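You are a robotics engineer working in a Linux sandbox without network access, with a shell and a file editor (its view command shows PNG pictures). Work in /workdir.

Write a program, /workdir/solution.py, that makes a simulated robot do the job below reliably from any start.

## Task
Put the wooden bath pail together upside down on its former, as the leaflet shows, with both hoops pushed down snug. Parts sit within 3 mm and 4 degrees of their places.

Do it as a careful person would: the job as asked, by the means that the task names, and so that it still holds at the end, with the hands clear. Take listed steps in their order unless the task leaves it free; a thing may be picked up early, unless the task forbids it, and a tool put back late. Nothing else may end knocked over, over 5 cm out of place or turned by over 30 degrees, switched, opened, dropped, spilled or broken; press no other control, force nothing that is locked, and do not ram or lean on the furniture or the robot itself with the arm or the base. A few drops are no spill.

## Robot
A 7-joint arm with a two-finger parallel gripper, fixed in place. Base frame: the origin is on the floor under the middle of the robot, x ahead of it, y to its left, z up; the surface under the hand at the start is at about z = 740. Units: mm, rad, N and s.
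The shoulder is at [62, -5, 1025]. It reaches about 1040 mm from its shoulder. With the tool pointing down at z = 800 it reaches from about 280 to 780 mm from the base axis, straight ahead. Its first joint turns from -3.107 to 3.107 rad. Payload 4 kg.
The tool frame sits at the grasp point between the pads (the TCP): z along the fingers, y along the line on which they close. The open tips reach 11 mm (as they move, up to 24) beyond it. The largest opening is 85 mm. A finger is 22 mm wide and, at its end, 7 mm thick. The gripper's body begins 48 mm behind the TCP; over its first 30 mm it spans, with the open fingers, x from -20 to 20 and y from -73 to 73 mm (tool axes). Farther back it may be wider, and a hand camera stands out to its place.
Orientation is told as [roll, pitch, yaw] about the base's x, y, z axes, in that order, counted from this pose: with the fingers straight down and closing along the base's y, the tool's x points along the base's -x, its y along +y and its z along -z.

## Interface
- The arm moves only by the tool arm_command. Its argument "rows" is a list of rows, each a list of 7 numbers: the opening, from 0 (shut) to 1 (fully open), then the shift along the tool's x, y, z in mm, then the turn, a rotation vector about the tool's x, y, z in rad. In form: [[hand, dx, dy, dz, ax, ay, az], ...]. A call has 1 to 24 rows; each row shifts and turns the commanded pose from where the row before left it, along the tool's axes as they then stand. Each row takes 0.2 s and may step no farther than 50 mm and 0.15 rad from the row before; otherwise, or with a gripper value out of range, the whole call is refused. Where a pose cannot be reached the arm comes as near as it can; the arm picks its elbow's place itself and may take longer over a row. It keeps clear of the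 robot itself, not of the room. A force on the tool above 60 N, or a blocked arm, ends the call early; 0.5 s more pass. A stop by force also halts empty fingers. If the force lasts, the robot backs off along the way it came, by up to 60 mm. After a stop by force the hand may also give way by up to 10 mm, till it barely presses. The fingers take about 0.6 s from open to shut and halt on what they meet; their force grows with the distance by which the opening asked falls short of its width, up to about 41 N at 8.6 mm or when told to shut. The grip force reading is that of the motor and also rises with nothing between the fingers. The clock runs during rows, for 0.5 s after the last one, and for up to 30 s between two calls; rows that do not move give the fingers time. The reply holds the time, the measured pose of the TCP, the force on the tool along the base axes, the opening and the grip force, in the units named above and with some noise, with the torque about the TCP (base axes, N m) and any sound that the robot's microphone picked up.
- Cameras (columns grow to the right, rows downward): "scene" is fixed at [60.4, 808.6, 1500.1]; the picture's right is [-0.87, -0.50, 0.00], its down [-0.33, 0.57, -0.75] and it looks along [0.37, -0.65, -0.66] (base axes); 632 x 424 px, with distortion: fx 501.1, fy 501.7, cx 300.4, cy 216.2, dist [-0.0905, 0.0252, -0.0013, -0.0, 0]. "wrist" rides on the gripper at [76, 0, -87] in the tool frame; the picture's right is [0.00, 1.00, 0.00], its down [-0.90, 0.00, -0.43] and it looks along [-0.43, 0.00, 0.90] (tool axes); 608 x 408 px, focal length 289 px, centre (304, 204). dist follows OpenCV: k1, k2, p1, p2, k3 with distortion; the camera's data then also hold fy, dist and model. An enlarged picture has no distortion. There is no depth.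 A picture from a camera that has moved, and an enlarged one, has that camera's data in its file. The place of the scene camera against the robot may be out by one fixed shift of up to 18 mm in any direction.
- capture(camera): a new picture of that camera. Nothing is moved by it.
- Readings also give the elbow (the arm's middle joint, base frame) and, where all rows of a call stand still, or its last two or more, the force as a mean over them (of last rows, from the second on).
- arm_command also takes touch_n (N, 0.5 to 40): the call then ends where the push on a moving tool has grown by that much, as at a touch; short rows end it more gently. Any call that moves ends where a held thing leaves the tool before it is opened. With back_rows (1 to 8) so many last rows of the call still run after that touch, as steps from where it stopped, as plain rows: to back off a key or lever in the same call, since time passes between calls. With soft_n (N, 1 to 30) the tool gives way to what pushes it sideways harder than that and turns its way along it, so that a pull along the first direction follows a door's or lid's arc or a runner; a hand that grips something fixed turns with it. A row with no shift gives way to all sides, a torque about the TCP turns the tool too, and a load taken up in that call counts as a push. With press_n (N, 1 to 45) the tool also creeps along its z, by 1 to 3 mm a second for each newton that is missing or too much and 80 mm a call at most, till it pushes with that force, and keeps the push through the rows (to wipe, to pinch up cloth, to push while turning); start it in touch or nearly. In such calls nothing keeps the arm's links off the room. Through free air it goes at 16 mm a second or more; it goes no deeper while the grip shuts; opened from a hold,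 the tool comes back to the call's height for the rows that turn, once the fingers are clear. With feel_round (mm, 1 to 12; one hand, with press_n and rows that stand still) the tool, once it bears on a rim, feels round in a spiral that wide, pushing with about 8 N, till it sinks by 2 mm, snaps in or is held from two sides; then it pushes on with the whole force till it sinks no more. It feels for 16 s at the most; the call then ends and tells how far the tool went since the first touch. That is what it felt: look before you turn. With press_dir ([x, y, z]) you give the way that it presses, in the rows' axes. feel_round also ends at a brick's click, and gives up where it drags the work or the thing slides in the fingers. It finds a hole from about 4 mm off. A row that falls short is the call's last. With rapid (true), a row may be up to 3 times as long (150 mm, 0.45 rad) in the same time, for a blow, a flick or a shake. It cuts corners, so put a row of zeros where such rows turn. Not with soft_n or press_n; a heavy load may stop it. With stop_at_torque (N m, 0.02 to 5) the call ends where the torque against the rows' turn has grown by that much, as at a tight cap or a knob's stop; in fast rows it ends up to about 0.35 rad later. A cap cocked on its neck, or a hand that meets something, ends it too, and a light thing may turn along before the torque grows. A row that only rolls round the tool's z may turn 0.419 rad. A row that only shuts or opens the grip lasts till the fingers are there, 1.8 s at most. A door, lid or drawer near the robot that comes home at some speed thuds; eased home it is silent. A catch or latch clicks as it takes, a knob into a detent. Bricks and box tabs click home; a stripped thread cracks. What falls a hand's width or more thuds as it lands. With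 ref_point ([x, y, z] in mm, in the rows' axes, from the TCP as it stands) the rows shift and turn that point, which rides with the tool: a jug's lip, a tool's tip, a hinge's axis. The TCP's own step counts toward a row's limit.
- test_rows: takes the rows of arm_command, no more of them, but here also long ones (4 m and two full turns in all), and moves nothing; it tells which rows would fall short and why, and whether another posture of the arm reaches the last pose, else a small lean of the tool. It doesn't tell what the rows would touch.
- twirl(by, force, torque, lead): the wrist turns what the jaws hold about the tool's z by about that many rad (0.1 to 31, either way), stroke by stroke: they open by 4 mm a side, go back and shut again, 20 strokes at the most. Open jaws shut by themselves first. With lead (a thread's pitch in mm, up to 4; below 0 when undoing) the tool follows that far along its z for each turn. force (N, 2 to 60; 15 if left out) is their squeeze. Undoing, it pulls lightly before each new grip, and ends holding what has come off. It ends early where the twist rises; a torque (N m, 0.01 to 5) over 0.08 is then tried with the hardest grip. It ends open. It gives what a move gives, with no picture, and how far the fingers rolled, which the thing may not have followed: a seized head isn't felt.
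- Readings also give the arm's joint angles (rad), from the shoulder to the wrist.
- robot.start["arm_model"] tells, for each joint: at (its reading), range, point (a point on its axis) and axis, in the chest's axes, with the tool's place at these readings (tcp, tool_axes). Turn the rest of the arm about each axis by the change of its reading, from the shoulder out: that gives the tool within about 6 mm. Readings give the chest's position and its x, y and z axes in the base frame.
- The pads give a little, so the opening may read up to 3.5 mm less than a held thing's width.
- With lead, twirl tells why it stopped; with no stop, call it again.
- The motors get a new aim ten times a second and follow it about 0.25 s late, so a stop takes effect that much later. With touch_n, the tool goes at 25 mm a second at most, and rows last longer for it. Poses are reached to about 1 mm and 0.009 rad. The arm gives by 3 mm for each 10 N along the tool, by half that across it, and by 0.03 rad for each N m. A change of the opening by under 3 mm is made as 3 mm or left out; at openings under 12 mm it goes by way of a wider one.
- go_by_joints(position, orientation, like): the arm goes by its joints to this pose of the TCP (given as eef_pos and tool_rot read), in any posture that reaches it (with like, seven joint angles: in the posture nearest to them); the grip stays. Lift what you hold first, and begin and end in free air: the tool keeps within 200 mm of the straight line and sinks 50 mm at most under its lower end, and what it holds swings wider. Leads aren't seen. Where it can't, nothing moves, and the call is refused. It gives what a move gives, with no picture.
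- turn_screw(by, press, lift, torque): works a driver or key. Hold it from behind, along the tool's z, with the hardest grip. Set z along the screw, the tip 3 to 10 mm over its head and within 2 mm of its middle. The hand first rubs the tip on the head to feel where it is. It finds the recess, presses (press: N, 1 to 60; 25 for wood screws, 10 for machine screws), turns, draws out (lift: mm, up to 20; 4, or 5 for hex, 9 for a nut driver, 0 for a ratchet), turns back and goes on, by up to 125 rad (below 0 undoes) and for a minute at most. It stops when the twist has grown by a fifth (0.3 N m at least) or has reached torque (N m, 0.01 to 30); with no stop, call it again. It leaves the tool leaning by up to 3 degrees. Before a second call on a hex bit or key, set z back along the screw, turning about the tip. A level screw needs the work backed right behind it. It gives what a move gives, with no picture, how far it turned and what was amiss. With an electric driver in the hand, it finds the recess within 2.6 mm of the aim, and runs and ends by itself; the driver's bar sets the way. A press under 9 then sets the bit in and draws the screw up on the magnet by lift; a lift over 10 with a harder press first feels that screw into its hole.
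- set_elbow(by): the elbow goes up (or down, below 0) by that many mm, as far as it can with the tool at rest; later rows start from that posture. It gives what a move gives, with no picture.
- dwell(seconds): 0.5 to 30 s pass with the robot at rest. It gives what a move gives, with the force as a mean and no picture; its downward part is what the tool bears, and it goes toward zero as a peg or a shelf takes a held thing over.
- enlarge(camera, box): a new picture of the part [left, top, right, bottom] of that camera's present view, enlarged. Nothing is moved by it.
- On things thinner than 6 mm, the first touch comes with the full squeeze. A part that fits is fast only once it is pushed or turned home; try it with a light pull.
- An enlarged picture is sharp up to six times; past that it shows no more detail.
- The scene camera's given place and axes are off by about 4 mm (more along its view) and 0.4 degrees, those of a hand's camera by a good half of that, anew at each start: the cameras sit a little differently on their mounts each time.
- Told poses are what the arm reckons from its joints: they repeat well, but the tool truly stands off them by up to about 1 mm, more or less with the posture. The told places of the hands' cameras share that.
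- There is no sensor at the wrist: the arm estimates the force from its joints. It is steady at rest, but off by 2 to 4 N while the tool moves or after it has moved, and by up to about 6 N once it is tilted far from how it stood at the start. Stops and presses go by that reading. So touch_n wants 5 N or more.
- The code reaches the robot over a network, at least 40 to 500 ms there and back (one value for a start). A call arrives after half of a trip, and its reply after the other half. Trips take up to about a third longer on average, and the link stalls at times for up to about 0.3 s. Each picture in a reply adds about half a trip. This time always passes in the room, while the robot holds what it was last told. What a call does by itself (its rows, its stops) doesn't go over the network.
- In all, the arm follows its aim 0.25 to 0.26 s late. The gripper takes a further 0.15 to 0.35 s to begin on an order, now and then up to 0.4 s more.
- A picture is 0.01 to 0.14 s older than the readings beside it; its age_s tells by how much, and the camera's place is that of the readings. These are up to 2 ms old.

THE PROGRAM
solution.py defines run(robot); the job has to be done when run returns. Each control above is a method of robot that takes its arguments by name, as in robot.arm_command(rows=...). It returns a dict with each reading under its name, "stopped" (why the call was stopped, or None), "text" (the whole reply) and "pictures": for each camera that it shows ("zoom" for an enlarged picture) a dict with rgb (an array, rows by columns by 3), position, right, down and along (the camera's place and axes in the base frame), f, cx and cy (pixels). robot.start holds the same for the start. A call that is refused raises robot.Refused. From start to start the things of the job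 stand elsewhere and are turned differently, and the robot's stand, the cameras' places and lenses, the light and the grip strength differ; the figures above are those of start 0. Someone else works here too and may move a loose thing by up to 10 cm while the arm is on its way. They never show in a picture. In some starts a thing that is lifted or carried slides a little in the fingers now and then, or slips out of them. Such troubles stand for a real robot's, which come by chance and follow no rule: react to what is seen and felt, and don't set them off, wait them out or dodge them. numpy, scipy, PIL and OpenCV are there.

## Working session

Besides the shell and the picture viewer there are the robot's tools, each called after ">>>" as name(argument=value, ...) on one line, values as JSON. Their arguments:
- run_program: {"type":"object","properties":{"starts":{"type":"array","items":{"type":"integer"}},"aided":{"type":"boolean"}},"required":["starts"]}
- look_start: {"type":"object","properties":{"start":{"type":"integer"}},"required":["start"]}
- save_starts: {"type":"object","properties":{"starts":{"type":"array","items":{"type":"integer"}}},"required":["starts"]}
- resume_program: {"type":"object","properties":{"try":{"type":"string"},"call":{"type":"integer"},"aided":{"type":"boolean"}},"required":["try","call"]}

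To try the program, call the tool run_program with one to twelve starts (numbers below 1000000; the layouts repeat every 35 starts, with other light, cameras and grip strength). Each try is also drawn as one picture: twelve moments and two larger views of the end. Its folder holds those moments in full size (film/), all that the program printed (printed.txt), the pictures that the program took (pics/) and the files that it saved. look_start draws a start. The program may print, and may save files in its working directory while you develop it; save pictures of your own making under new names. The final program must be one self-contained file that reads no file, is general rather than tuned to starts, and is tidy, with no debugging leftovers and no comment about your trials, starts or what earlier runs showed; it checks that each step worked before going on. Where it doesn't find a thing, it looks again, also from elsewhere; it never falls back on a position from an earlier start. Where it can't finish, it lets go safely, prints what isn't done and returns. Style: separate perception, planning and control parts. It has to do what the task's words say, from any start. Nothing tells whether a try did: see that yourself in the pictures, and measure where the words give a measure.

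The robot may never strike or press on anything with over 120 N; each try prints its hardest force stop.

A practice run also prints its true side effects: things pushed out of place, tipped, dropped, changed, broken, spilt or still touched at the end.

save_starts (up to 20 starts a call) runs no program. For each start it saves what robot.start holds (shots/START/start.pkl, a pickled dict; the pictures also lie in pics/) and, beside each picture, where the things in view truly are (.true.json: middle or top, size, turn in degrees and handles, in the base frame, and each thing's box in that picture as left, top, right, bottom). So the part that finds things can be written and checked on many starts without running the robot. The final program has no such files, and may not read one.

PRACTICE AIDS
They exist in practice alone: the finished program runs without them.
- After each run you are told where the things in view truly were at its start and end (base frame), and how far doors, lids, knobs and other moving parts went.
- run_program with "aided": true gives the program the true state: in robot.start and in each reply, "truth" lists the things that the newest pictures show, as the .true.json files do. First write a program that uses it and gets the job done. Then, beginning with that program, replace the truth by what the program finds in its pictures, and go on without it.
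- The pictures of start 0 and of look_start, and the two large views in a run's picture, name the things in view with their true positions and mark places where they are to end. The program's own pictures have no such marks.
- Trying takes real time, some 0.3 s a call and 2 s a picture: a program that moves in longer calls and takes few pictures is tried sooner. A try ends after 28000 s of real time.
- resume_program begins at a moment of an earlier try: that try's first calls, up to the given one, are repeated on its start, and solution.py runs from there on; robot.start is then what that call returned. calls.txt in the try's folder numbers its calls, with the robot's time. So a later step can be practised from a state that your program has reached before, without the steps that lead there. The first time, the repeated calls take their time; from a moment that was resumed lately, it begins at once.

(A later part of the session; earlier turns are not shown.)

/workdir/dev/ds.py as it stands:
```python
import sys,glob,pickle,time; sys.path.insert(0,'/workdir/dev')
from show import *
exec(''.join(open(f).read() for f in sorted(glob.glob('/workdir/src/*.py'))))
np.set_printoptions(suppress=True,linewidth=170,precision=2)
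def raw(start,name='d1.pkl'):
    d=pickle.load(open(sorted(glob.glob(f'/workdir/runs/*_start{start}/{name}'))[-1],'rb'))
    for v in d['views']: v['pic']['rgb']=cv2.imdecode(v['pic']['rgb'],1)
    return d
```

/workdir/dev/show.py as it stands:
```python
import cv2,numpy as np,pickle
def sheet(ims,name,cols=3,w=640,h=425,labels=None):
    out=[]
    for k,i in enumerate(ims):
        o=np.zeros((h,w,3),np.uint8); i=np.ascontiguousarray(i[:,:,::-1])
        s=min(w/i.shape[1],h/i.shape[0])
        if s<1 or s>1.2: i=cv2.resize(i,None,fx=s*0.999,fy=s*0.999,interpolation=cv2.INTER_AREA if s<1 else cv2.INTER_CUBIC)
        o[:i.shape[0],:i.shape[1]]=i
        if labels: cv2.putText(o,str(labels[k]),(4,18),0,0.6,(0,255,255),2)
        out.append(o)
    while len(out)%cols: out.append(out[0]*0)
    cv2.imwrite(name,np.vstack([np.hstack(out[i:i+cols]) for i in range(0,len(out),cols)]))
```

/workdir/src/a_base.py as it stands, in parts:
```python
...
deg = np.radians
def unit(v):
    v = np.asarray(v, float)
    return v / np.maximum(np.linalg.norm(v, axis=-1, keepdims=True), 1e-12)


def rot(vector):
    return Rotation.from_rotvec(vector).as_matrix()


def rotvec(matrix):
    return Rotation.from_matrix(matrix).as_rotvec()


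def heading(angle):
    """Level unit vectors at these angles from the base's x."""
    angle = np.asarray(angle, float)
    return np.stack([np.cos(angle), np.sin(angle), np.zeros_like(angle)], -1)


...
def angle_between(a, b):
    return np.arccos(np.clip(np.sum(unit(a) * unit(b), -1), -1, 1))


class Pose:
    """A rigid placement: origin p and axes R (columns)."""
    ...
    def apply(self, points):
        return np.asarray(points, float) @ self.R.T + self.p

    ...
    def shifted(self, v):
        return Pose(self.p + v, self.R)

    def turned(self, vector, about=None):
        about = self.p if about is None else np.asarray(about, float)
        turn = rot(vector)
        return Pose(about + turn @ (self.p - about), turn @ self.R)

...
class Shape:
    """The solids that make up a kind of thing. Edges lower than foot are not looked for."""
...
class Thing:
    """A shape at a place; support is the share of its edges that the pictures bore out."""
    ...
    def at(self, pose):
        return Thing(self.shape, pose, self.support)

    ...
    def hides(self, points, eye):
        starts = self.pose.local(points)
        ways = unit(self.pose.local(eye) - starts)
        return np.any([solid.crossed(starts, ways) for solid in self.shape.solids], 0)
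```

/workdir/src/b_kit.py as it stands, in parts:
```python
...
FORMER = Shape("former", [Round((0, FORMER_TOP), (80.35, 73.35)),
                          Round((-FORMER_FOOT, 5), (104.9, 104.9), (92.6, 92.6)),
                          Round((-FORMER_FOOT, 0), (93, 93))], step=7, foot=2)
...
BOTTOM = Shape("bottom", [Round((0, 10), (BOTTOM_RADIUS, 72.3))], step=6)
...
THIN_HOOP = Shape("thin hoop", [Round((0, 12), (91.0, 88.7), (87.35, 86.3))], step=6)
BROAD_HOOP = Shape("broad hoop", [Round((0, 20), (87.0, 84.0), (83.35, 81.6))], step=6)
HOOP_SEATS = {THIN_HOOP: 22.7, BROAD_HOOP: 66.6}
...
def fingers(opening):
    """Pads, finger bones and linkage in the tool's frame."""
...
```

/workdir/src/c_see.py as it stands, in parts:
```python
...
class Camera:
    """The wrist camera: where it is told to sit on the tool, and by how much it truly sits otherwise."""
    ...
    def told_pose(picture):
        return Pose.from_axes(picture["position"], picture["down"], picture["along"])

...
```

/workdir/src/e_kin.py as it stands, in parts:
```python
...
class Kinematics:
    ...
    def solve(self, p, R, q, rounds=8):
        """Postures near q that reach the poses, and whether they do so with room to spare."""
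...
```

View /workdir/v/a.png

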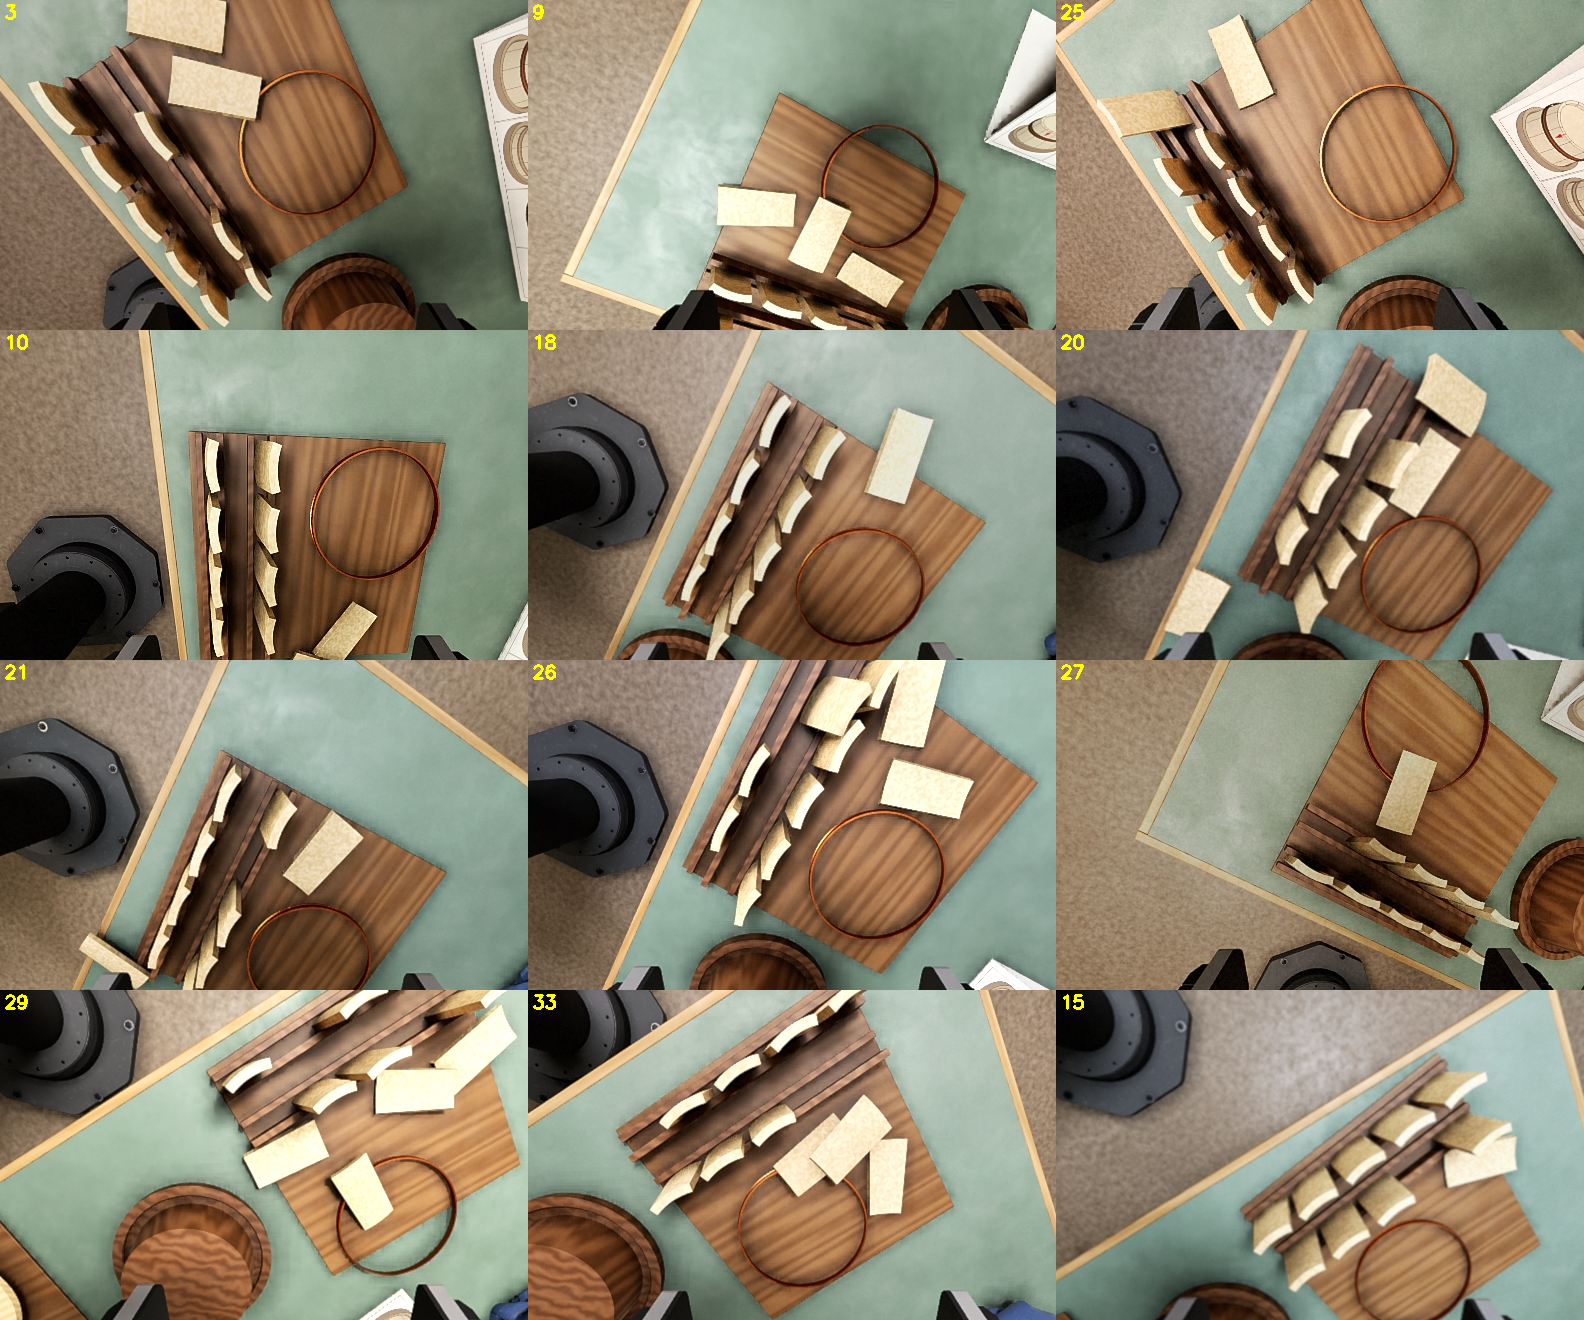

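```bash
cd /workdir && cat >> src/c_see.py <<'E'


class View:
    """One picture of the wrist camera, with the place from which it was taken."""

    def __init__(self, picture, camera, tool, opening):
        self.camera, self.told = camera, Camera.told_pose(picture)
        self.focal, self.centre = picture["f"], np.array([picture["cx"], picture["cy"]]) - 0.5
        self.colour = picture["rgb"].astype(np.float32)
        self.size = np.array(self.colour.shape[1::-1])
        self.fingers = Thing(fingers(round(opening)), tool)

    pose = property(lambda self: self.told @ self.camera.error)

    def project(self, points):
        local = self.pose.local(points)
        return local[..., :2] / np.maximum(local[..., 2:], 1) * self.focal + self.centre

    def frames(self, points, border=4):
        pixels = self.project(points)
        return ((pixels > border) & (pixels < self.size - 1 - border)).all(-1)

    @staticmethod
    def read(image, pixels):
        return cv2.remap(image, pixels.astype(np.float32), None, cv2.INTER_LINEAR, borderMode=cv2.BORDER_REPLICATE)

    def visible_edges(self, thing, others, outline):
        """Which of the thing's edge points can be seen; with outline, only those on its outline."""
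        edges = thing.shape.edges
        points = thing.pose.apply(edges[:, 0])
        sight = unit(thing.pose.local(self.pose.p) - edges[:, 0])
        facing = np.sort(np.einsum("nij,nj->ni", edges[:, 2:], sight), 1)
        seen = self.frames(points) & (facing[:, 1] > 0.1) & (np.abs(np.sum(edges[:, 1] * sight, 1)) < 0.97)
        seen &= (facing[:, 0] < 0.03) | (~outline & (facing[:, 0] > 0.12))
        for other in (self.fingers, thing, *others):
            if seen.any():
                seen[seen] = ~other.hides(points[seen], self.pose.p)
        return seen

    def find_edges(self, points, tangents, reach):
        """Looks across each edge point for the edge in the picture, up to about reach mm away.

        Returns how far it lies, in mm; the direction in space along which that is measured;
        how clear the edge is, from 0 to 1; and the pixels per mm."""
        pose = self.pose
        local = pose.local(points)
        pixels, scale = self.project(points), self.focal / local[:, 2]
        along = unit(self.project(points + 0.1 * tangents) - pixels)
        across = along[:, ::-1] * [1, -1]
        width = np.clip(reach * scale, 1.2, 40)[:, None]
        count = int(2 * (1.6 * width.max() + 3))
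        steps = np.arange(-count, count + 1) * 0.5
        line = pixels[:, None] + across[:, None] * steps[:, None]
        profile = sum(self.read(self.colour, line + k * along[:, None]) for k in (-1.6, 0, 1.6)) / 3
        slope = 2 * np.sqrt((gaussian_filter1d(profile, 1.7, 1, order=1) ** 2).mean(2))
        before, peak, after = slope[:, :-2], slope[:, 1:-1], slope[:, 2:]
        clearness = np.where((peak >= before) & (peak > after), peak ** 2 / (peak ** 2 + 7.0 ** 2), 0)
        merit = clearness * peak ** 0.3 * np.exp(-0.5 * (steps[1:-1] / width) ** 2)
        best = np.arange(len(points)), merit.argmax(1)
        bend = np.minimum(before[best] - 2 * peak[best] + after[best], -1e-6)
        offset = steps[1:-1][best[1]] + 0.25 * np.clip((before[best] - after[best]) / bend, -2, 2)
        way = np.column_stack([across, -np.sum(across * local[:, :2], 1) / local[:, 2]]) @ pose.R.T
        return offset / scale, way, clearness[best], scale


# =============================================================================================
# Perception: fitting known shapes to the edges in pictures
# =============================================================================================

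FREE = (30, 30, 30, 0.5, 0.5, 0.5)          # how far a guess may be off: mm along and rad about three axes
FREE_ROUND = (30, 30, 30, 0.3, 0.3, 1e-5)
LEVEL_ROUND = (30, 30, 10, 1e-5, 1e-5, 1e-5)
ON_TOP = (30, 30, 0.05, 1e-5, 1e-5, 0.5)
ON_TOP_ROUND = (30, 30, 0.05, 1e-5, 1e-5, 1e-5)


def fit(guess, views, slack=FREE, reaches=(4, 2.5, 1.5, 1, 0.7), others=(), axes=np.eye(3), calibrate=False):
    """The thing moved to where its edges meet those in the views. slack is counted along the axes
    (columns); others may hide parts of it. With calibrate, the camera's error is fitted as well."""
    thing, camera = guess.at(guess.pose), views[0].camera
    edges, outline = guess.shape.edges, np.bool_(guess.shape in HOOP_SEATS)
    frame = np.kron(np.eye(2), axes)
    stiffness = np.zeros((12, 12))
    stiffness[:6, :6] = frame / np.square(slack) @ frame.T
    stiffness[6:, 6:] = np.diag(1 / np.square([4, 4, 4, 0.01, 0.01, 0.01]) if calibrate else np.full(6, 1e14))
    for turn, reach in enumerate(reaches):
        if turn in (0, len(reaches) // 2):
            seen = [view.visible_edges(thing, others, outline) for view in views]
        rows = []
        for view, shown in zip(views, seen):
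            if shown.any():
                points = thing.pose.apply(edges[shown, 0])
                offset, way, clearness, scale = view.find_edges(points, edges[shown, 1] @ thing.pose.R.T, reach)
                eye = view.pose
                rows.append(np.column_stack([way, np.cross(points - thing.pose.p, way), -way @ eye.R,
                                             -np.cross(points - eye.p, way) @ eye.R, offset, clearness, scale]))
        if sum(map(len, rows)) < 12:
            return Thing(guess.shape, guess.pose, 0.0)
        rows = np.vstack(rows)
        J, (offset, clearness, scale) = rows[:, :12], rows[:, 12:].T
        moved = np.r_[thing.pose.p - guess.pose.p, rotvec(thing.pose.R @ guess.pose.R.T),
                      calibrate * camera.error.p, calibrate * rotvec(camera.error.R)]
        noise, step = np.hypot(0.3, 0.35 / scale), np.zeros(12)
        for spread in (0.8 * reach, 0.5 * reach, 0.3 * reach, 0.3 * reach):
            weight = 0.15 * clearness / noise ** 2 / (1 + ((offset - J @ step) / np.maximum(noise, spread)) ** 2) ** 1.5
            step = np.linalg.solve((J.T * weight) @ J + stiffness, (J.T * weight) @ offset - stiffness @ moved)
        thing.pose = thing.pose.turned(step[3:6]).shifted(step[:3])
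        if calibrate:
            camera.error = camera.error @ Pose(step[6:9], rot(step[9:]))
    thing.support = float(np.mean(clearness * np.exp(-0.5 * ((offset - J @ step) / (1.4 * noise)) ** 2)))
    return thing
E
cat >> dev/ds.py <<'E'
STARTS=[3,5,9,25,10,18,20,21,26,27,29,33,15,19]
class DS:
    def __init__(s,start,name='d1.pkl'):
        d=raw(start,name); s.truth=d['truth']; v0=d['views'][0]
        s.cam=Camera(dict(v0['pic'],f=289.4,cx=304,cy=204),Pose(v0['p'],v0['R'])); s.cam.told=Pose(*d['told'])
        s.views=[]
        for v in d['views']:
            w=View(v['pic'],s.cam,Pose(v['p'],v['R']),v['w']); w.tag=v['tag']; s.views.append(w)
    def V(s,*tags): return [v for v in s.views if v.tag in tags]
    def T(s,n): return [t for t in s.truth if n in t['name']]
    def C(s,n): return np.array(s.T(n)[0]['centre'],float)
def draw(view,things,k=2,others=(),crop=True,pad=30):
    im=cv2.resize(view.colour.astype(np.uint8),None,fx=k,fy=k,interpolation=cv2.INTER_CUBIC); U=[]
    for t in things:
        seen=view.visible_edges(t,[o for o in list(things)+list(others) if o is not t],np.bool_(t.shape in HOOP_SEATS))
        u=(view.project(t.pose.apply(t.shape.edges[seen,0]))+0.5)*k-0.5; U.append(u)
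        for p in u: cv2.circle(im,(int(round(p[0]*8)),int(round(p[1]*8))),10,(0,0,255),-1,cv2.LINE_AA,3)
    U=np.vstack(U) if U else []
    if crop and len(U):
        a=np.maximum(U.min(0)-pad,0).astype(int); b=(U.max(0)+pad).astype(int); im=im[a[1]:b[1],a[0]:b[0]]
    return im
E
cat > dev/t2.py <<'E'
exec(open('/workdir/dev/ds.py').read())
rng=np.random.default_rng(0)
for s in STARTS:
    d=DS(s); F=d.C('former'); t=time.time()
    f=Thing(FORMER,Pose(np.r_[F[:2]+rng.normal(0,3,2),758]))
    f=fit(f,d.V('former'),ON_TOP_ROUND,(9,7,5,4,3,2,1.5,1,0.7,0.7),calibrate=True)
    one=[fit(f,[v],ON_TOP_ROUND,(1.5,1,.7)) for v in d.V('former')]
    D=d.C('bottom'); b=fit(Thing(BOTTOM,Pose(D-Z*5)),d.V('disc','over'),LEVEL_ROUND)
    out=''
    for sh,n,h in((THIN_HOOP,'thin',6),(BROAD_HOOP,'broad',10)):
        H=d.C(n); g=fit(Thing(sh,Pose(H-Z*h+rng.normal(0,1.5,3))),d.V(n),FREE_ROUND); out+=f' {n} {g.pose.p+Z*h-H} {np.degrees(angle_between(g.pose.z,Z)):.1f} {g.support:.2f}'
    print(s,f.pose.p[:2]-F[:2],round(f.support,2),d.cam.error.p,np.degrees(rotvec(d.cam.error.R)),round(max(np.linalg.norm(o.pose.p-f.pose.p) for o in one),2),'disc',b.pose.p+Z*5-D,round(b.support,2),out,round(time.time()-t,1))
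E
python3 dev/t2.py
```

```text
3 [-0.65 -0.06] 0.59 [-1.04  0.99  0.37] [-0.16  0.13 -0.24] 1.18 disc [0.78 0.63 0.95] 0.69  thin [ 1.71  0.49 -1.84] 1.6 0.43 broad [ 0.68  1.18 -2.08] 1.7 0.43 0.1
5 [0.07 0.22] 0.69 [-0.23  2.01  4.02] [ 0.23  0.12 -0.38] 0.11 disc [ 0.62 -0.27  0.32] 0.81  thin [-1.1   0.42 -3.9 ] 2.4 0.39 broad [ 0.74  0.08 -2.85] 2.4 0.51 0.1
9 [-0.49  0.62] 0.7 [-0.03 -0.01 -3.34] [-0.22 -0.14  0.05] 0.13 disc [-0.14  0.94  0.38] 0.8  thin [ 0.58  0.79 -2.9 ] 3.7 0.45 broad [-0.18 -0.59 -2.56] 2.3 0.37 0.1
25 [0.04 1.44] 0.68 [-2.05  0.88  1.68] [-0.13 -0.01 -0.17] 0.48 disc [0.88 0.83 0.53] 0.76  thin [ 0.68 -0.51 -4.08] 1.7 0.46 broad [ 0.18 -0.41 -2.11] 1.7 0.38 0.1
10 [-0.    0.33] 0.77 [0.77 0.   1.49] [-0.06 -0.06 -0.07] 0.11 disc [-0.43  0.43  0.17] 0.85  thin [ 0.15  0.21 -2.42] 1.2 0.49 broad [ 0.18 -0.82 -2.4 ] 1.1 0.43 0.1
18 [ 0.22 -0.05] 0.71 [-0.03 -1.48 -1.66] [ 0.09 -0.07 -0.08] 0.27 disc [-0.04 -0.25  0.33] 0.78  thin [ 1.98 -1.   -3.17] 0.6 0.49 broad [ 0.79 -0.4   0.52] 0.2 0.60 0.1
20 [-0.48  0.34] 0.61 [0.63 1.14 3.64] [ 0.03  0.09 -0.09] 0.78 disc [0.34 0.31 1.27] 0.64  thin [ 1.29 -1.33 -3.84] 0.6 0.44 broad [ 1.07 -1.22 -1.58] 2.2 0.38 0.1
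21 [-0.89  0.63] 0.73 [-0.54  0.13  6.97] [-0.02 -0.17 -0.02] 0.21 disc [-0.12  0.49  0.61] 0.85  thin [-2.49 -1.03 -2.31] 3.4 0.47 broad [-0.5   0.46  0.35] 0.3 0.56 0.1
26 [-0.2  -0.13] 0.75 [0.17 0.99 2.59] [-0.02 -0.1  -0.21] 0.26 disc [ 0.18 -0.67  0.7 ] 0.72  thin [ 1.34 -0.56 -2.2 ] 1.6 0.52 broad [-0.78 -0.45 -1.85] 1.5 0.43 0.1
27 [ 0.5 -0.2] 0.76 [-1.09  1.58  0.17] [ 0.3  -0.03  0.22] 0.27 disc [ 0.66 -0.37  0.27] 0.81  thin [ 1.85 -1.55 -2.5 ] 0.7 0.42 broad [ 0.74 -1.07 -2.53] 1.4 0.48 0.1
29 [0.62 0.  ] 0.75 [-0.06  2.84  0.44] [-0.06 -0.24  0.09] 0.19 disc [ 1.03 -0.08  0.18] 0.72  thin [ 0.68  0.11 -2.33] 2.2 0.44 broad [0.45 0.09 0.32] 0.2 0.61 0.2
33 [ 0.79 -0.16] 0.68 [0.81 1.31 0.24] [ 0.26 -0.19  0.28] 0.43 disc [ 0.61 -0.29  0.61] 0.78  thin [-0.58  2.3  -2.61] 4.4 0.36 broad [ 0.65 -0.15  0.8 ] 0.1 0.61 0.1
15 [-0.3   0.28] 0.68 [ 1.4  -0.47  2.12] [ 0.12  0.15 -0.03] 0.45 disc [-0.41  0.1   0.9 ] 0.72  thin [-0.2  -1.57  0.89] 1.0 0.40 broad [-0.49  0.71 -0.84] 2.9 0.46 0.1
19 [ 0.52 -0.5 ] 0.8 [-0.95  2.12  0.04] [ 0.03  0.04 -0.23] 0.27 disc [ 0.08 -0.05  0.65] 0.86  thin [ 0.13  0.67 -2.14] 1.4 0.39 broad [ 0.92 -1.69 -3.07] 0.3 0.41 0.1
```

```bash
cd /workdir && cat > dev/t3.py <<'E'
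exec(open('/workdir/dev/ds.py').read())
ims=[]
for s in (3,25):
    d=DS(s); F=d.C('former')
    f=Thing(FORMER,Pose(np.r_[F[:2],758]))
    f=fit(f,d.V('former'),ON_TOP_ROUND,(9,7,5,4,3,2,1.5,1,0.7,0.7),calibrate=True)
    ims+=[draw(v,[f]) for v in d.V('former')][:3 if s==25 else 4]
d=DS(25); 
for v in d.V('thin'): ims.append(cv2.resize(v.colour.astype(np.uint8)[20:220,130:430],None,fx=2,fy=2,interpolation=cv2.INTER_CUBIC))
sheet(ims,'/workdir/v/a.png',3,600,560)
E
python3 dev/t3.py
```

```text
(no output)
```

View /workdir/v/a.png

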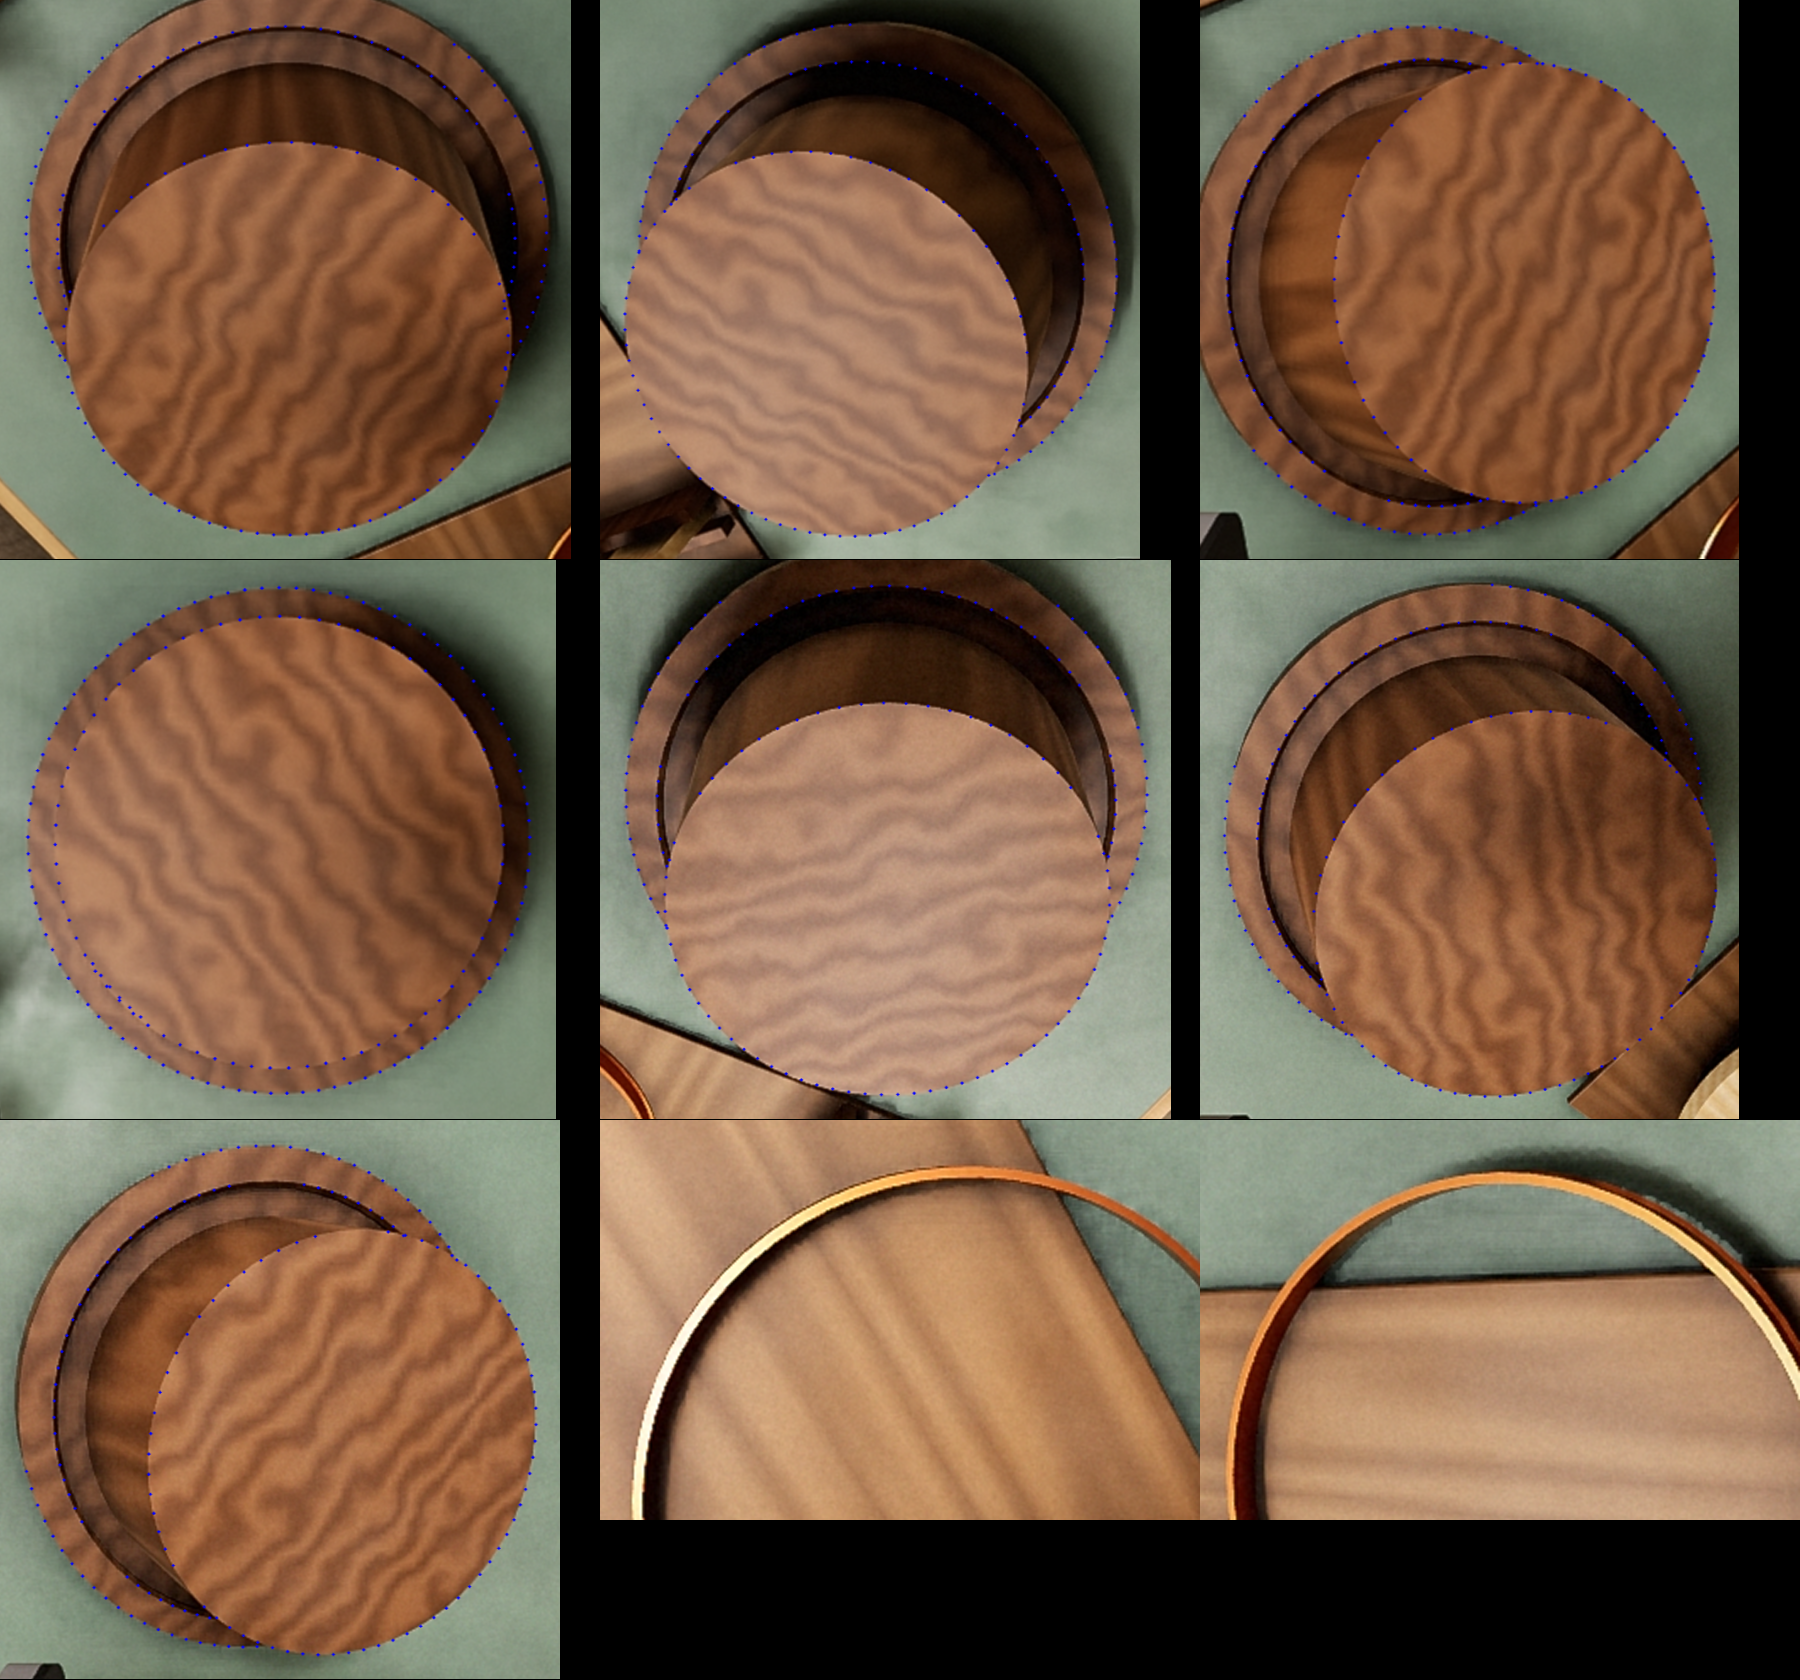

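```bash
cd /workdir && python3 - <<'E'
s=open('/workdir/src/c_see.py').read()
s=s.replace('''def visible_edges(self, thing, others, outline):
        """Which of the thing's edge points can be seen; with outline, only those on its outline."""''','''def visible_edges(self, thing, others):
        """Which of the thing's edge points can be seen, and are not run together with another edge."""''')
s=s.replace("(facing[:, 0] < 0.03) | (~outline & (facing[:, 0] > 0.12))","(facing[:, 0] < 0.03) | (facing[:, 0] > 0.12)")
s=s.replace("edges, outline = guess.shape.edges, np.bool_(guess.shape in HOOP_SEATS)","edges = guess.shape.edges").replace("thing, others, outline)","thing, others)")
open('/workdir/src/c_see.py','w').write(s)
s=open('/workdir/dev/ds.py').read().replace(",np.bool_(t.shape in HOOP_SEATS))",")"); open('/workdir/dev/ds.py','w').write(s)
E
cat > dev/t2.py <<'E'
exec(open('/workdir/dev/ds.py').read())
rng=np.random.default_rng(0)
TH=[Shape("thin hoop",THIN_HOOP.solids,6,f) for f in(-1,5)]; BR=[Shape("broad hoop",BROAD_HOOP.solids,6,f) for f in(-1,5)]
for s in STARTS:
    d=DS(s); F=d.C('former'); t=time.time()
    f=fit(Thing(FORMER,Pose(np.r_[F[:2],758])),d.V('former'),ON_TOP_ROUND,(9,7,5,4,3,2,1.5,1,0.7,0.7),calibrate=True)
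    one=[np.linalg.norm(fit(f,[v],ON_TOP_ROUND,(1.5,1,.7)).pose.p-f.pose.p) for v in d.V('former')]
    mv=[np.linalg.norm((v.fingers.pose@d.cam.told).p-v.told.p) for v in d.V('former')]
    out=''
    for shs,n,h in((TH,'thin',6),(BR,'broad',10)):
      H=d.C(n); p0=H-Z*h+rng.normal(0,2,3)
      for sh in shs:
        g=fit(Thing(sh,Pose(p0)),d.V(n),FREE_ROUND,(6,4,3,2,1.5,1,1,0.7)); out+=f' {n[:2]} {(g.pose.p+Z*h-H).round(1)} {np.degrees(angle_between(g.pose.z,Z)):.1f} {g.support:.2f}'
    print(s,np.round(one,1),np.round(mv,1),out)
E
python3 dev/t2.py
```

```text
3 [1.2 0.1 0.1 0.2] [0.8 0.3 0.2 0.4]  th [-0.3 -0.2  0.4] 0.3 0.67 th [-0.3 -0.2  0.3] 0.2 0.79 br [0.  1.5 0.5] 0.2 0.63 br [0.  1.5 0.4] 0.1 0.80
5 [0.  0.1 0.  0.1] [0.6 0.5 0.5 0.4]  th [ 0.7 -0.1 -1.6] 1.7 0.43 th [ 0.4 -0.1  0.2] 0.0 0.80 br [0.2 0.7 0. ] 3.7 0.73 br [-0.2 -0.6 -2.9] 4.2 0.51
9 [0.  0.1 0.1 0.1] [0.6 0.5 0.4 0.2]  th [-2.2 -0.7 -4.2] 2.3 0.40 th [-1.9  0.2 -6.8] 5.0 0.47 br [-0.6  0.8  0.5] 0.1 0.55 br [ 0.5 -1.2  0.2] 3.5 0.37
25 [0.2 0.5 0.3 0.1] [0.7 0.7 0.1 0.5]  th [ 0.3  1.  -1.6] 0.9 0.53 th [ 0.8  1.9 -2.3] 1.6 0.60 br [ 0.9  1.1 -0.1] 0.5 0.63 br [ 0.9  1.2 -0.1] 0.5 0.78
10 [0.1 0.1 0.1 0.1] [0.1 0.1 0.2 0.5]  th [ 1.7  0.  -1.5] 1.3 0.50 th [-0.5  0.1  0.2] 0.1 0.92 br [-0.4  0.   0.3] 0.1 0.63 br [-0.4  0.   0.3] 0.1 0.82
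18 [0.1 0.1 0.1 0.3] [0.3 0.8 0.7 0.1]  th [ 0.4 -0.3 -0.9] 1.1 0.58 th [ 0.3 -0.1  0.2] 0.2 0.83 br [ 0.8 -1.5  0.8] 1.9 0.53 br [ 0.8 -2.8 -1.2] 1.2 0.47
20 [0.8 0.  0.1 0.1] [0.5 0.4 0.6 0.4]  th [ 0.1  0.1 -2. ] 1.4 0.44 th [-0.2  0.1 -0.5] 0.3 0.80 br [0.8 0.6 0.6] 0.9 0.45 br [ 0.9 -0.3  0.3] 2.4 0.49
21 [0.2 0.1 0.1 0.2] [0.3 0.6 0.8 0.2]  th [-1.   0.8  0.4] 0.3 0.73 th [-1.   0.8  0.4] 0.3 0.89 br [-0.5  0.6  0.2] 0.1 0.65 br [-0.5  0.6  0.1] 0.2 0.84
26 [0.2 0.3 0.1 0.2] [0.5 0.5 0.5 0.2]  th [ 1. -1.  0.] 0.2 0.71 th [ 1. -1. -0.] 0.3 0.89 br [ 0.2 -0.3  0.4] 0.3 0.71 br [ 0.2 -0.3  0.4] 0.3 0.87
27 [0.1 0.1 0.2 0.3] [0.3 0.2 0.4 0.5]  th [ 0.2 -0.4 -0. ] 0.1 0.70 th [ 0.2 -0.4 -0.1] 0.0 0.80 br [-0.3 -0.8  0.4] 0.2 0.64 br [-0.3 -0.8  0.4] 0.2 0.78
29 [0.1 0.1 0.1 0.2] [0.5 0.2 0.3 0.4]  th [0.2 0.4 0.4] 0.2 0.61 th [0.2 0.4 0.3] 0.2 0.75 br [0.4 0.  0.1] 0.2 0.66 br [0.4 0.  0. ] 0.2 0.81
33 [0.1 0.1 0.1 0.4] [0.1 0.8 0.3 1.4]  th [1.5 1.3 0.7] 1.2 0.46 th [0.6 0.6 0.3] 0.1 0.67 br [ 0.7 -0.2  0.7] 0.1 0.68 br [ 0.6 -0.2  0.6] 0.1 0.84
15 [0.1 0.5 0.1 0.3] [0.7 1.  0.6 2.3]  th [ 1.9  0.6 -0.4] 0.2 0.43 th [-1.3  0.6 -0.5] 2.1 0.59 br [-0.6  1.   0.3] 3.2 0.51 br [-0.6  1.1  0.2] 3.5 0.63
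19 [0.1 0.  0.1 0.3] [0.5 0.2 0.2 0.8]  th [ 0.  -0.7  0.3] 0.2 0.75 th [-0.3 -0.2  0.1] 2.2 0.72 br [ 0.6 -0.5  1.2] 1.3 0.55 br [ 0.6 -0.4  1. ] 1.5 0.65
```

```bash
cd /workdir && cat > dev/t4.py <<'E'
exec(open('/workdir/dev/ds.py').read())
import matplotlib; matplotlib.use('Agg'); import matplotlib.pyplot as plt
fig,ax=plt.subplots(2,2,figsize=(16,13)); ax=ax.ravel(); rng=np.random.default_rng(0)
A=np.arange(40)*np.pi/20
for s in STARTS:
    d=DS(s); F=d.C('former')
    f=fit(Thing(FORMER,Pose(np.r_[F[:2],758])),d.V('former'),ON_TOP_ROUND,(9,7,5,4,3,2,1.5,1,0.7,0.7),calibrate=True)
    S=d.T('stave'); H=d.C('thin'); B=d.C('broad')
    P={'top':np.array([np.array(t['centre'])+Z*50-heading(deg(t['yaw']))*2.6 for t in S if t['tilt']<1]),
       'lying':np.array([np.array(t['centre'],float)+rng.normal(0,5,3)*[1,1,0] for t in S if t['tilt']>70 for _ in range(4)]).reshape(-1,3),
       'disc':d.C('bottom')+Z*5+50*heading(A[::8]),'board':H-Z*6+50*heading(A[::5])*[.5,1,1],'former':np.r_[F[:2],838]+50*heading(A[::8]),
       'table':np.array([[F[0]+150,F[1]+y,740] for y in(-60,0,60)]+[[H[0]-120+x,H[1]+300,740] for x in(0,80,160)]),'hoop':np.vstack([B+Z*10+82.8*heading(A[::3])]),'wall':B+84*heading(A[::3]),
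       'floor':np.array([[x,500,740.] for x in(150,200)])}
    for v in d.V('over','rack','broad','loose'):
        im=cv2.GaussianBlur(v.colour,(0,0),0.8)
        for (k,p),c in zip(P.items(),['gold','orange','olive','brown','k','g','r','m','gray']):
            if not len(p) or (k in('hoop','wall'))!=(v.tag=='broad'): continue
            p=p[v.frames(p)&~v.fingers.hides(p,v.pose.p)]
            if len(p):
                col=v.read(im,v.project(p)[None])[0]+3
                a=np.log(col[:,0]/col[:,1]); b=np.log(col[:,1]/col[:,2])
                ax[0].plot(a,b,'.',c=c,ms=3); ax[1].plot(a,col[:,1],'.',c=c,ms=3); ax[2].plot(col[:,0],col[:,1],'.',c=c,ms=3); ax[3].plot(col[:,0]-col[:,1],col[:,1]-col[:,2],'.',c=c,ms=3)
for a in ax: a.grid()
ax[0].set_xlim(-.5,1.6); ax[1].set_xlim(-.5,1.6); ax[0].set_ylim(-.4,1.5)
plt.tight_layout(); plt.savefig('/workdir/v/a.png',dpi=90)
E
python3 dev/t4.py
```

```text
Traceback (most recent call last):
  File "/workdir/dev/t4.py", line 2, in <module>
    import matplotlib; matplotlib.use('Agg'); import matplotlib.pyplot as plt
    ^^^^^^^^^^^^^^^^^
ModuleNotFoundError: No module named 'matplotlib'
```

View /workdir/v/a.png

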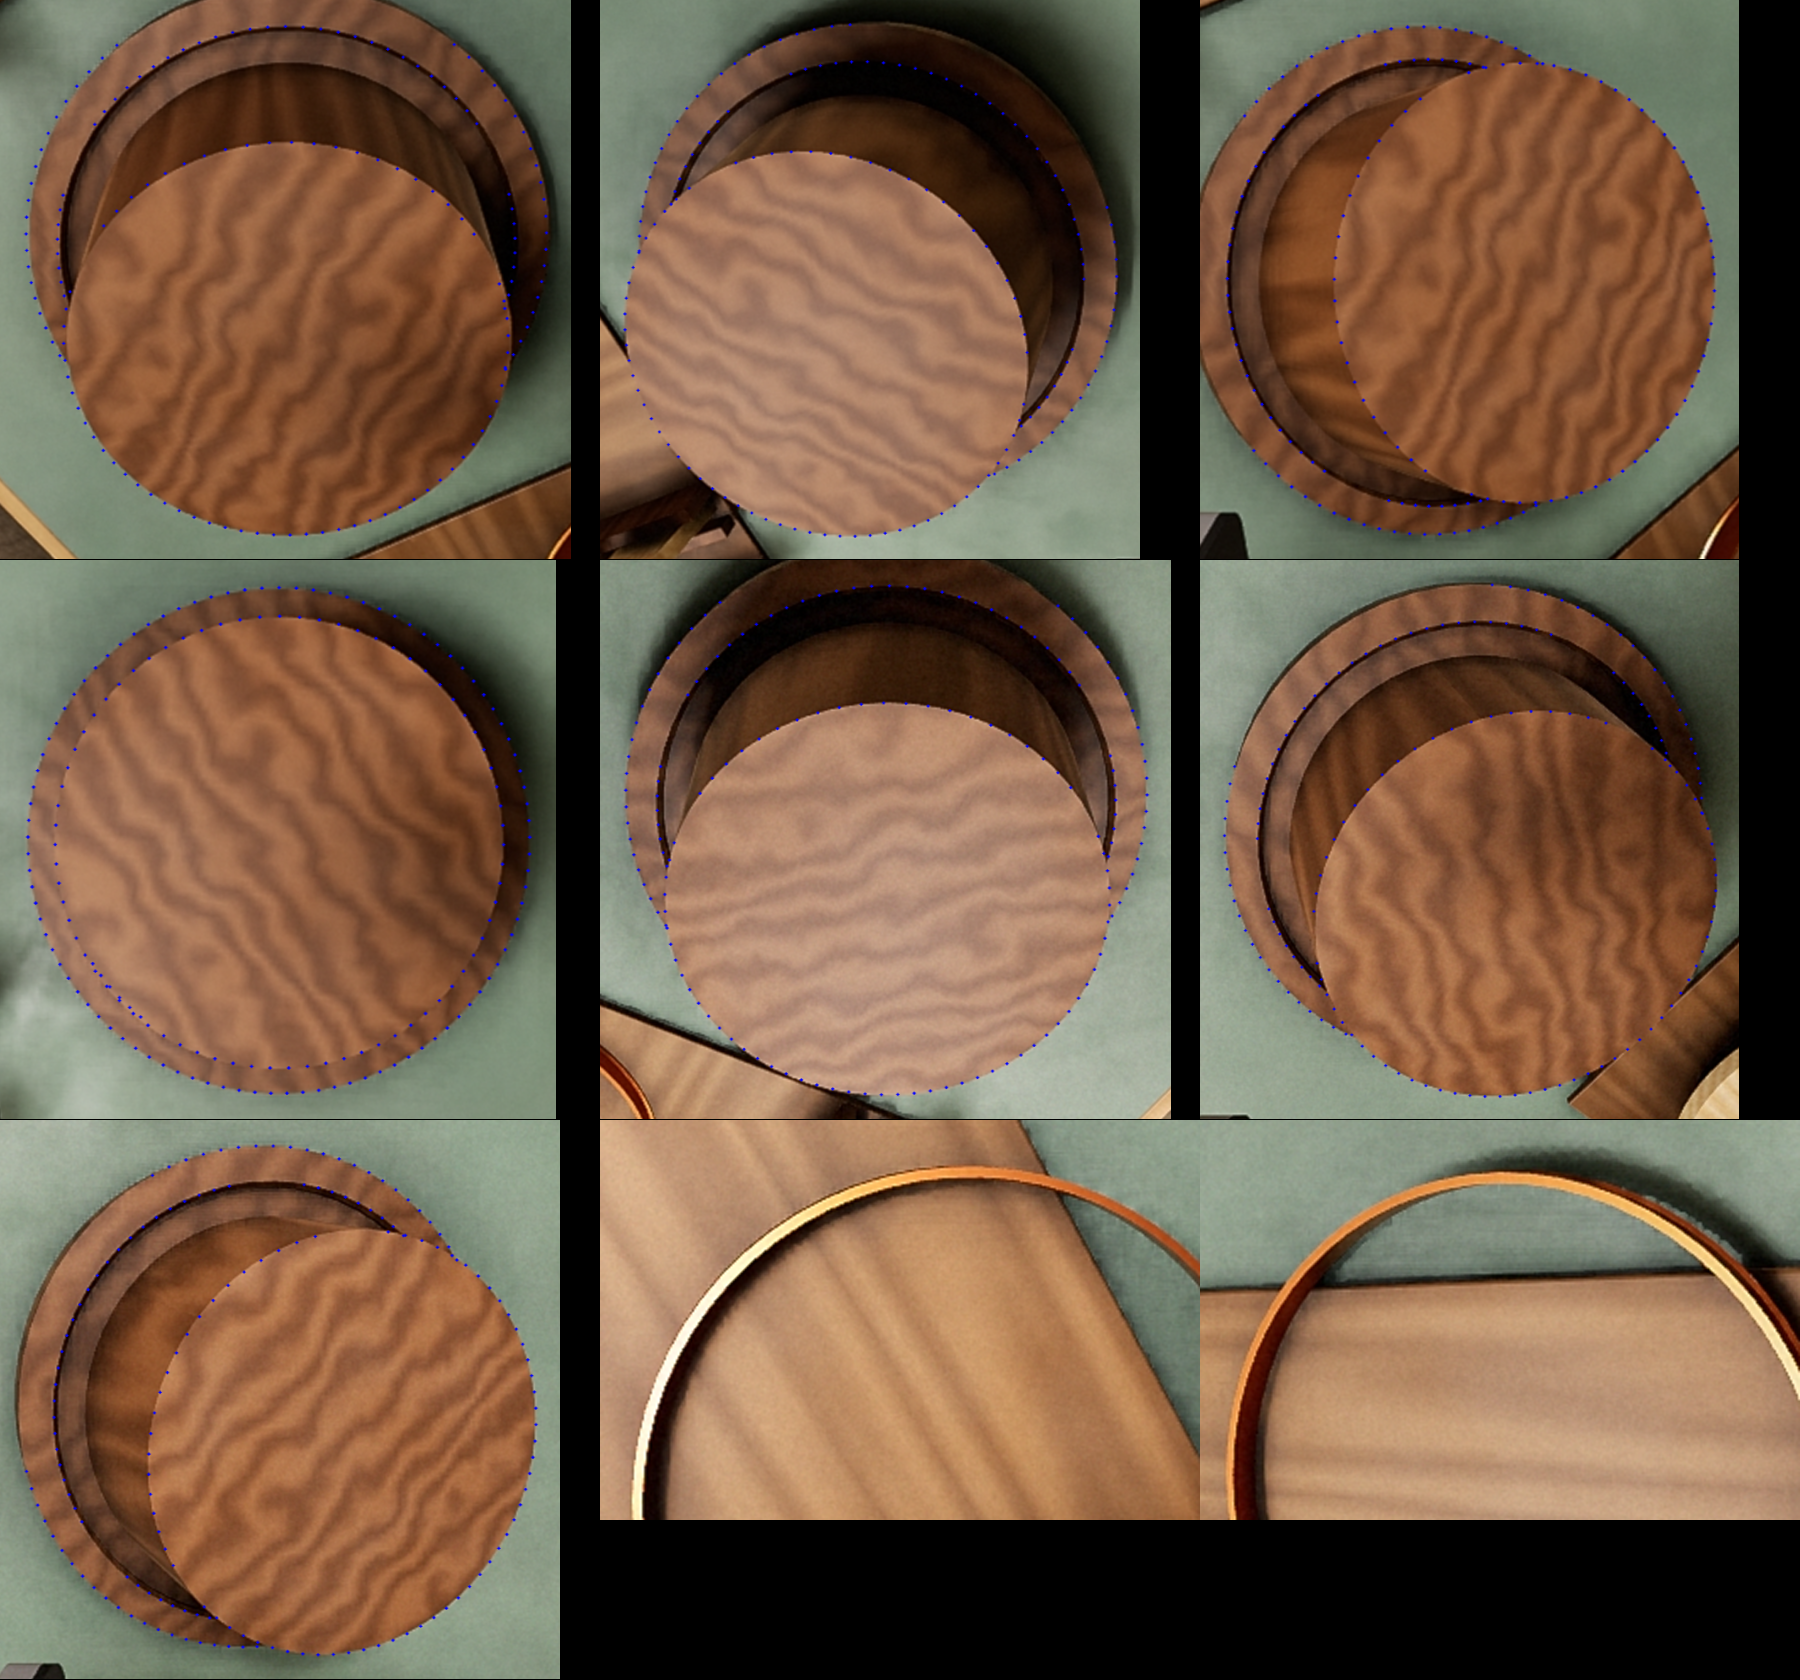

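```bash
cd /workdir && python3 - <<'E'
s=open('/workdir/dev/t4.py').read()
s=s.replace("import matplotlib; matplotlib.use('Agg'); import matplotlib.pyplot as plt\n","").replace("fig,ax=plt.subplots(2,2,figsize=(16,13)); ax=ax.ravel(); ","D={}; ")
i=s.index("                ax[0].plot"); s=s[:i]+'''                D.setdefault(k,[]).append(np.c_[a,b,col[:,0],col[:,1]])
for k,v in D.items():
    v=np.vstack(v); print(k,len(v),*[np.percentile(v[:,i],[1,10,50,90,99]).round(2 if i<2 else 0) for i in range(4)])
'''
open('/workdir/dev/t4.py','w').write(s)
E
python3 dev/t4.py
```

```text
disc 142 [0.01 0.05 0.09 0.12 0.15] [0.11 0.15 0.2  0.29 0.36] [195. 214. 236. 257. 258.] [170. 194. 213. 244. 256.]
former 221 [0.19 0.24 0.41 0.53 0.61] [0.12 0.16 0.37 0.55 0.72] [ 81. 106. 147. 186. 206.] [ 45.  63.  99. 144. 166.]
table 380 [-0.21 -0.18 -0.12 -0.08  0.22] [0.03 0.05 0.11 0.21 0.29] [ 71. 100. 150. 186. 205.] [ 85. 114. 168. 205. 230.]
top 820 [-0.02 -0.    0.03  0.26  0.51] [0.   0.05 0.13 0.34 0.65] [ 67. 183. 251. 258. 258.] [ 42. 139. 240. 258. 258.]
lying 1275 [-0.01  0.    0.07  0.14  0.29] [0.03 0.11 0.17 0.32 0.48] [155. 212. 245. 258. 258.] [118. 187. 228. 257. 258.]
board 925 [0.01 0.24 0.34 0.42 0.51] [0.17 0.29 0.43 0.55 0.71] [ 77. 128. 177. 211. 257.] [ 49.  84. 126. 162. 255.]
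floor 48 [0.1  0.13 0.17 0.21 0.23] [0.1  0.12 0.21 0.24 0.31] [114. 120. 151. 173. 185.] [ 94.  99. 128. 149. 158.]
hoop 392 [-0.06  0.24  0.73  0.94  1.42] [0.08 0.43 0.8  1.08 1.29] [ 26.  78. 131. 231. 256.] [  6.  31.  65. 167. 248.]
wall 392 [0.15 0.46 1.01 1.79 2.01] [0.06 0.29 0.79 1.33 1.6 ] [ 15.  32.  67. 161. 250.] [  4.   6.  25.  92. 198.]
```

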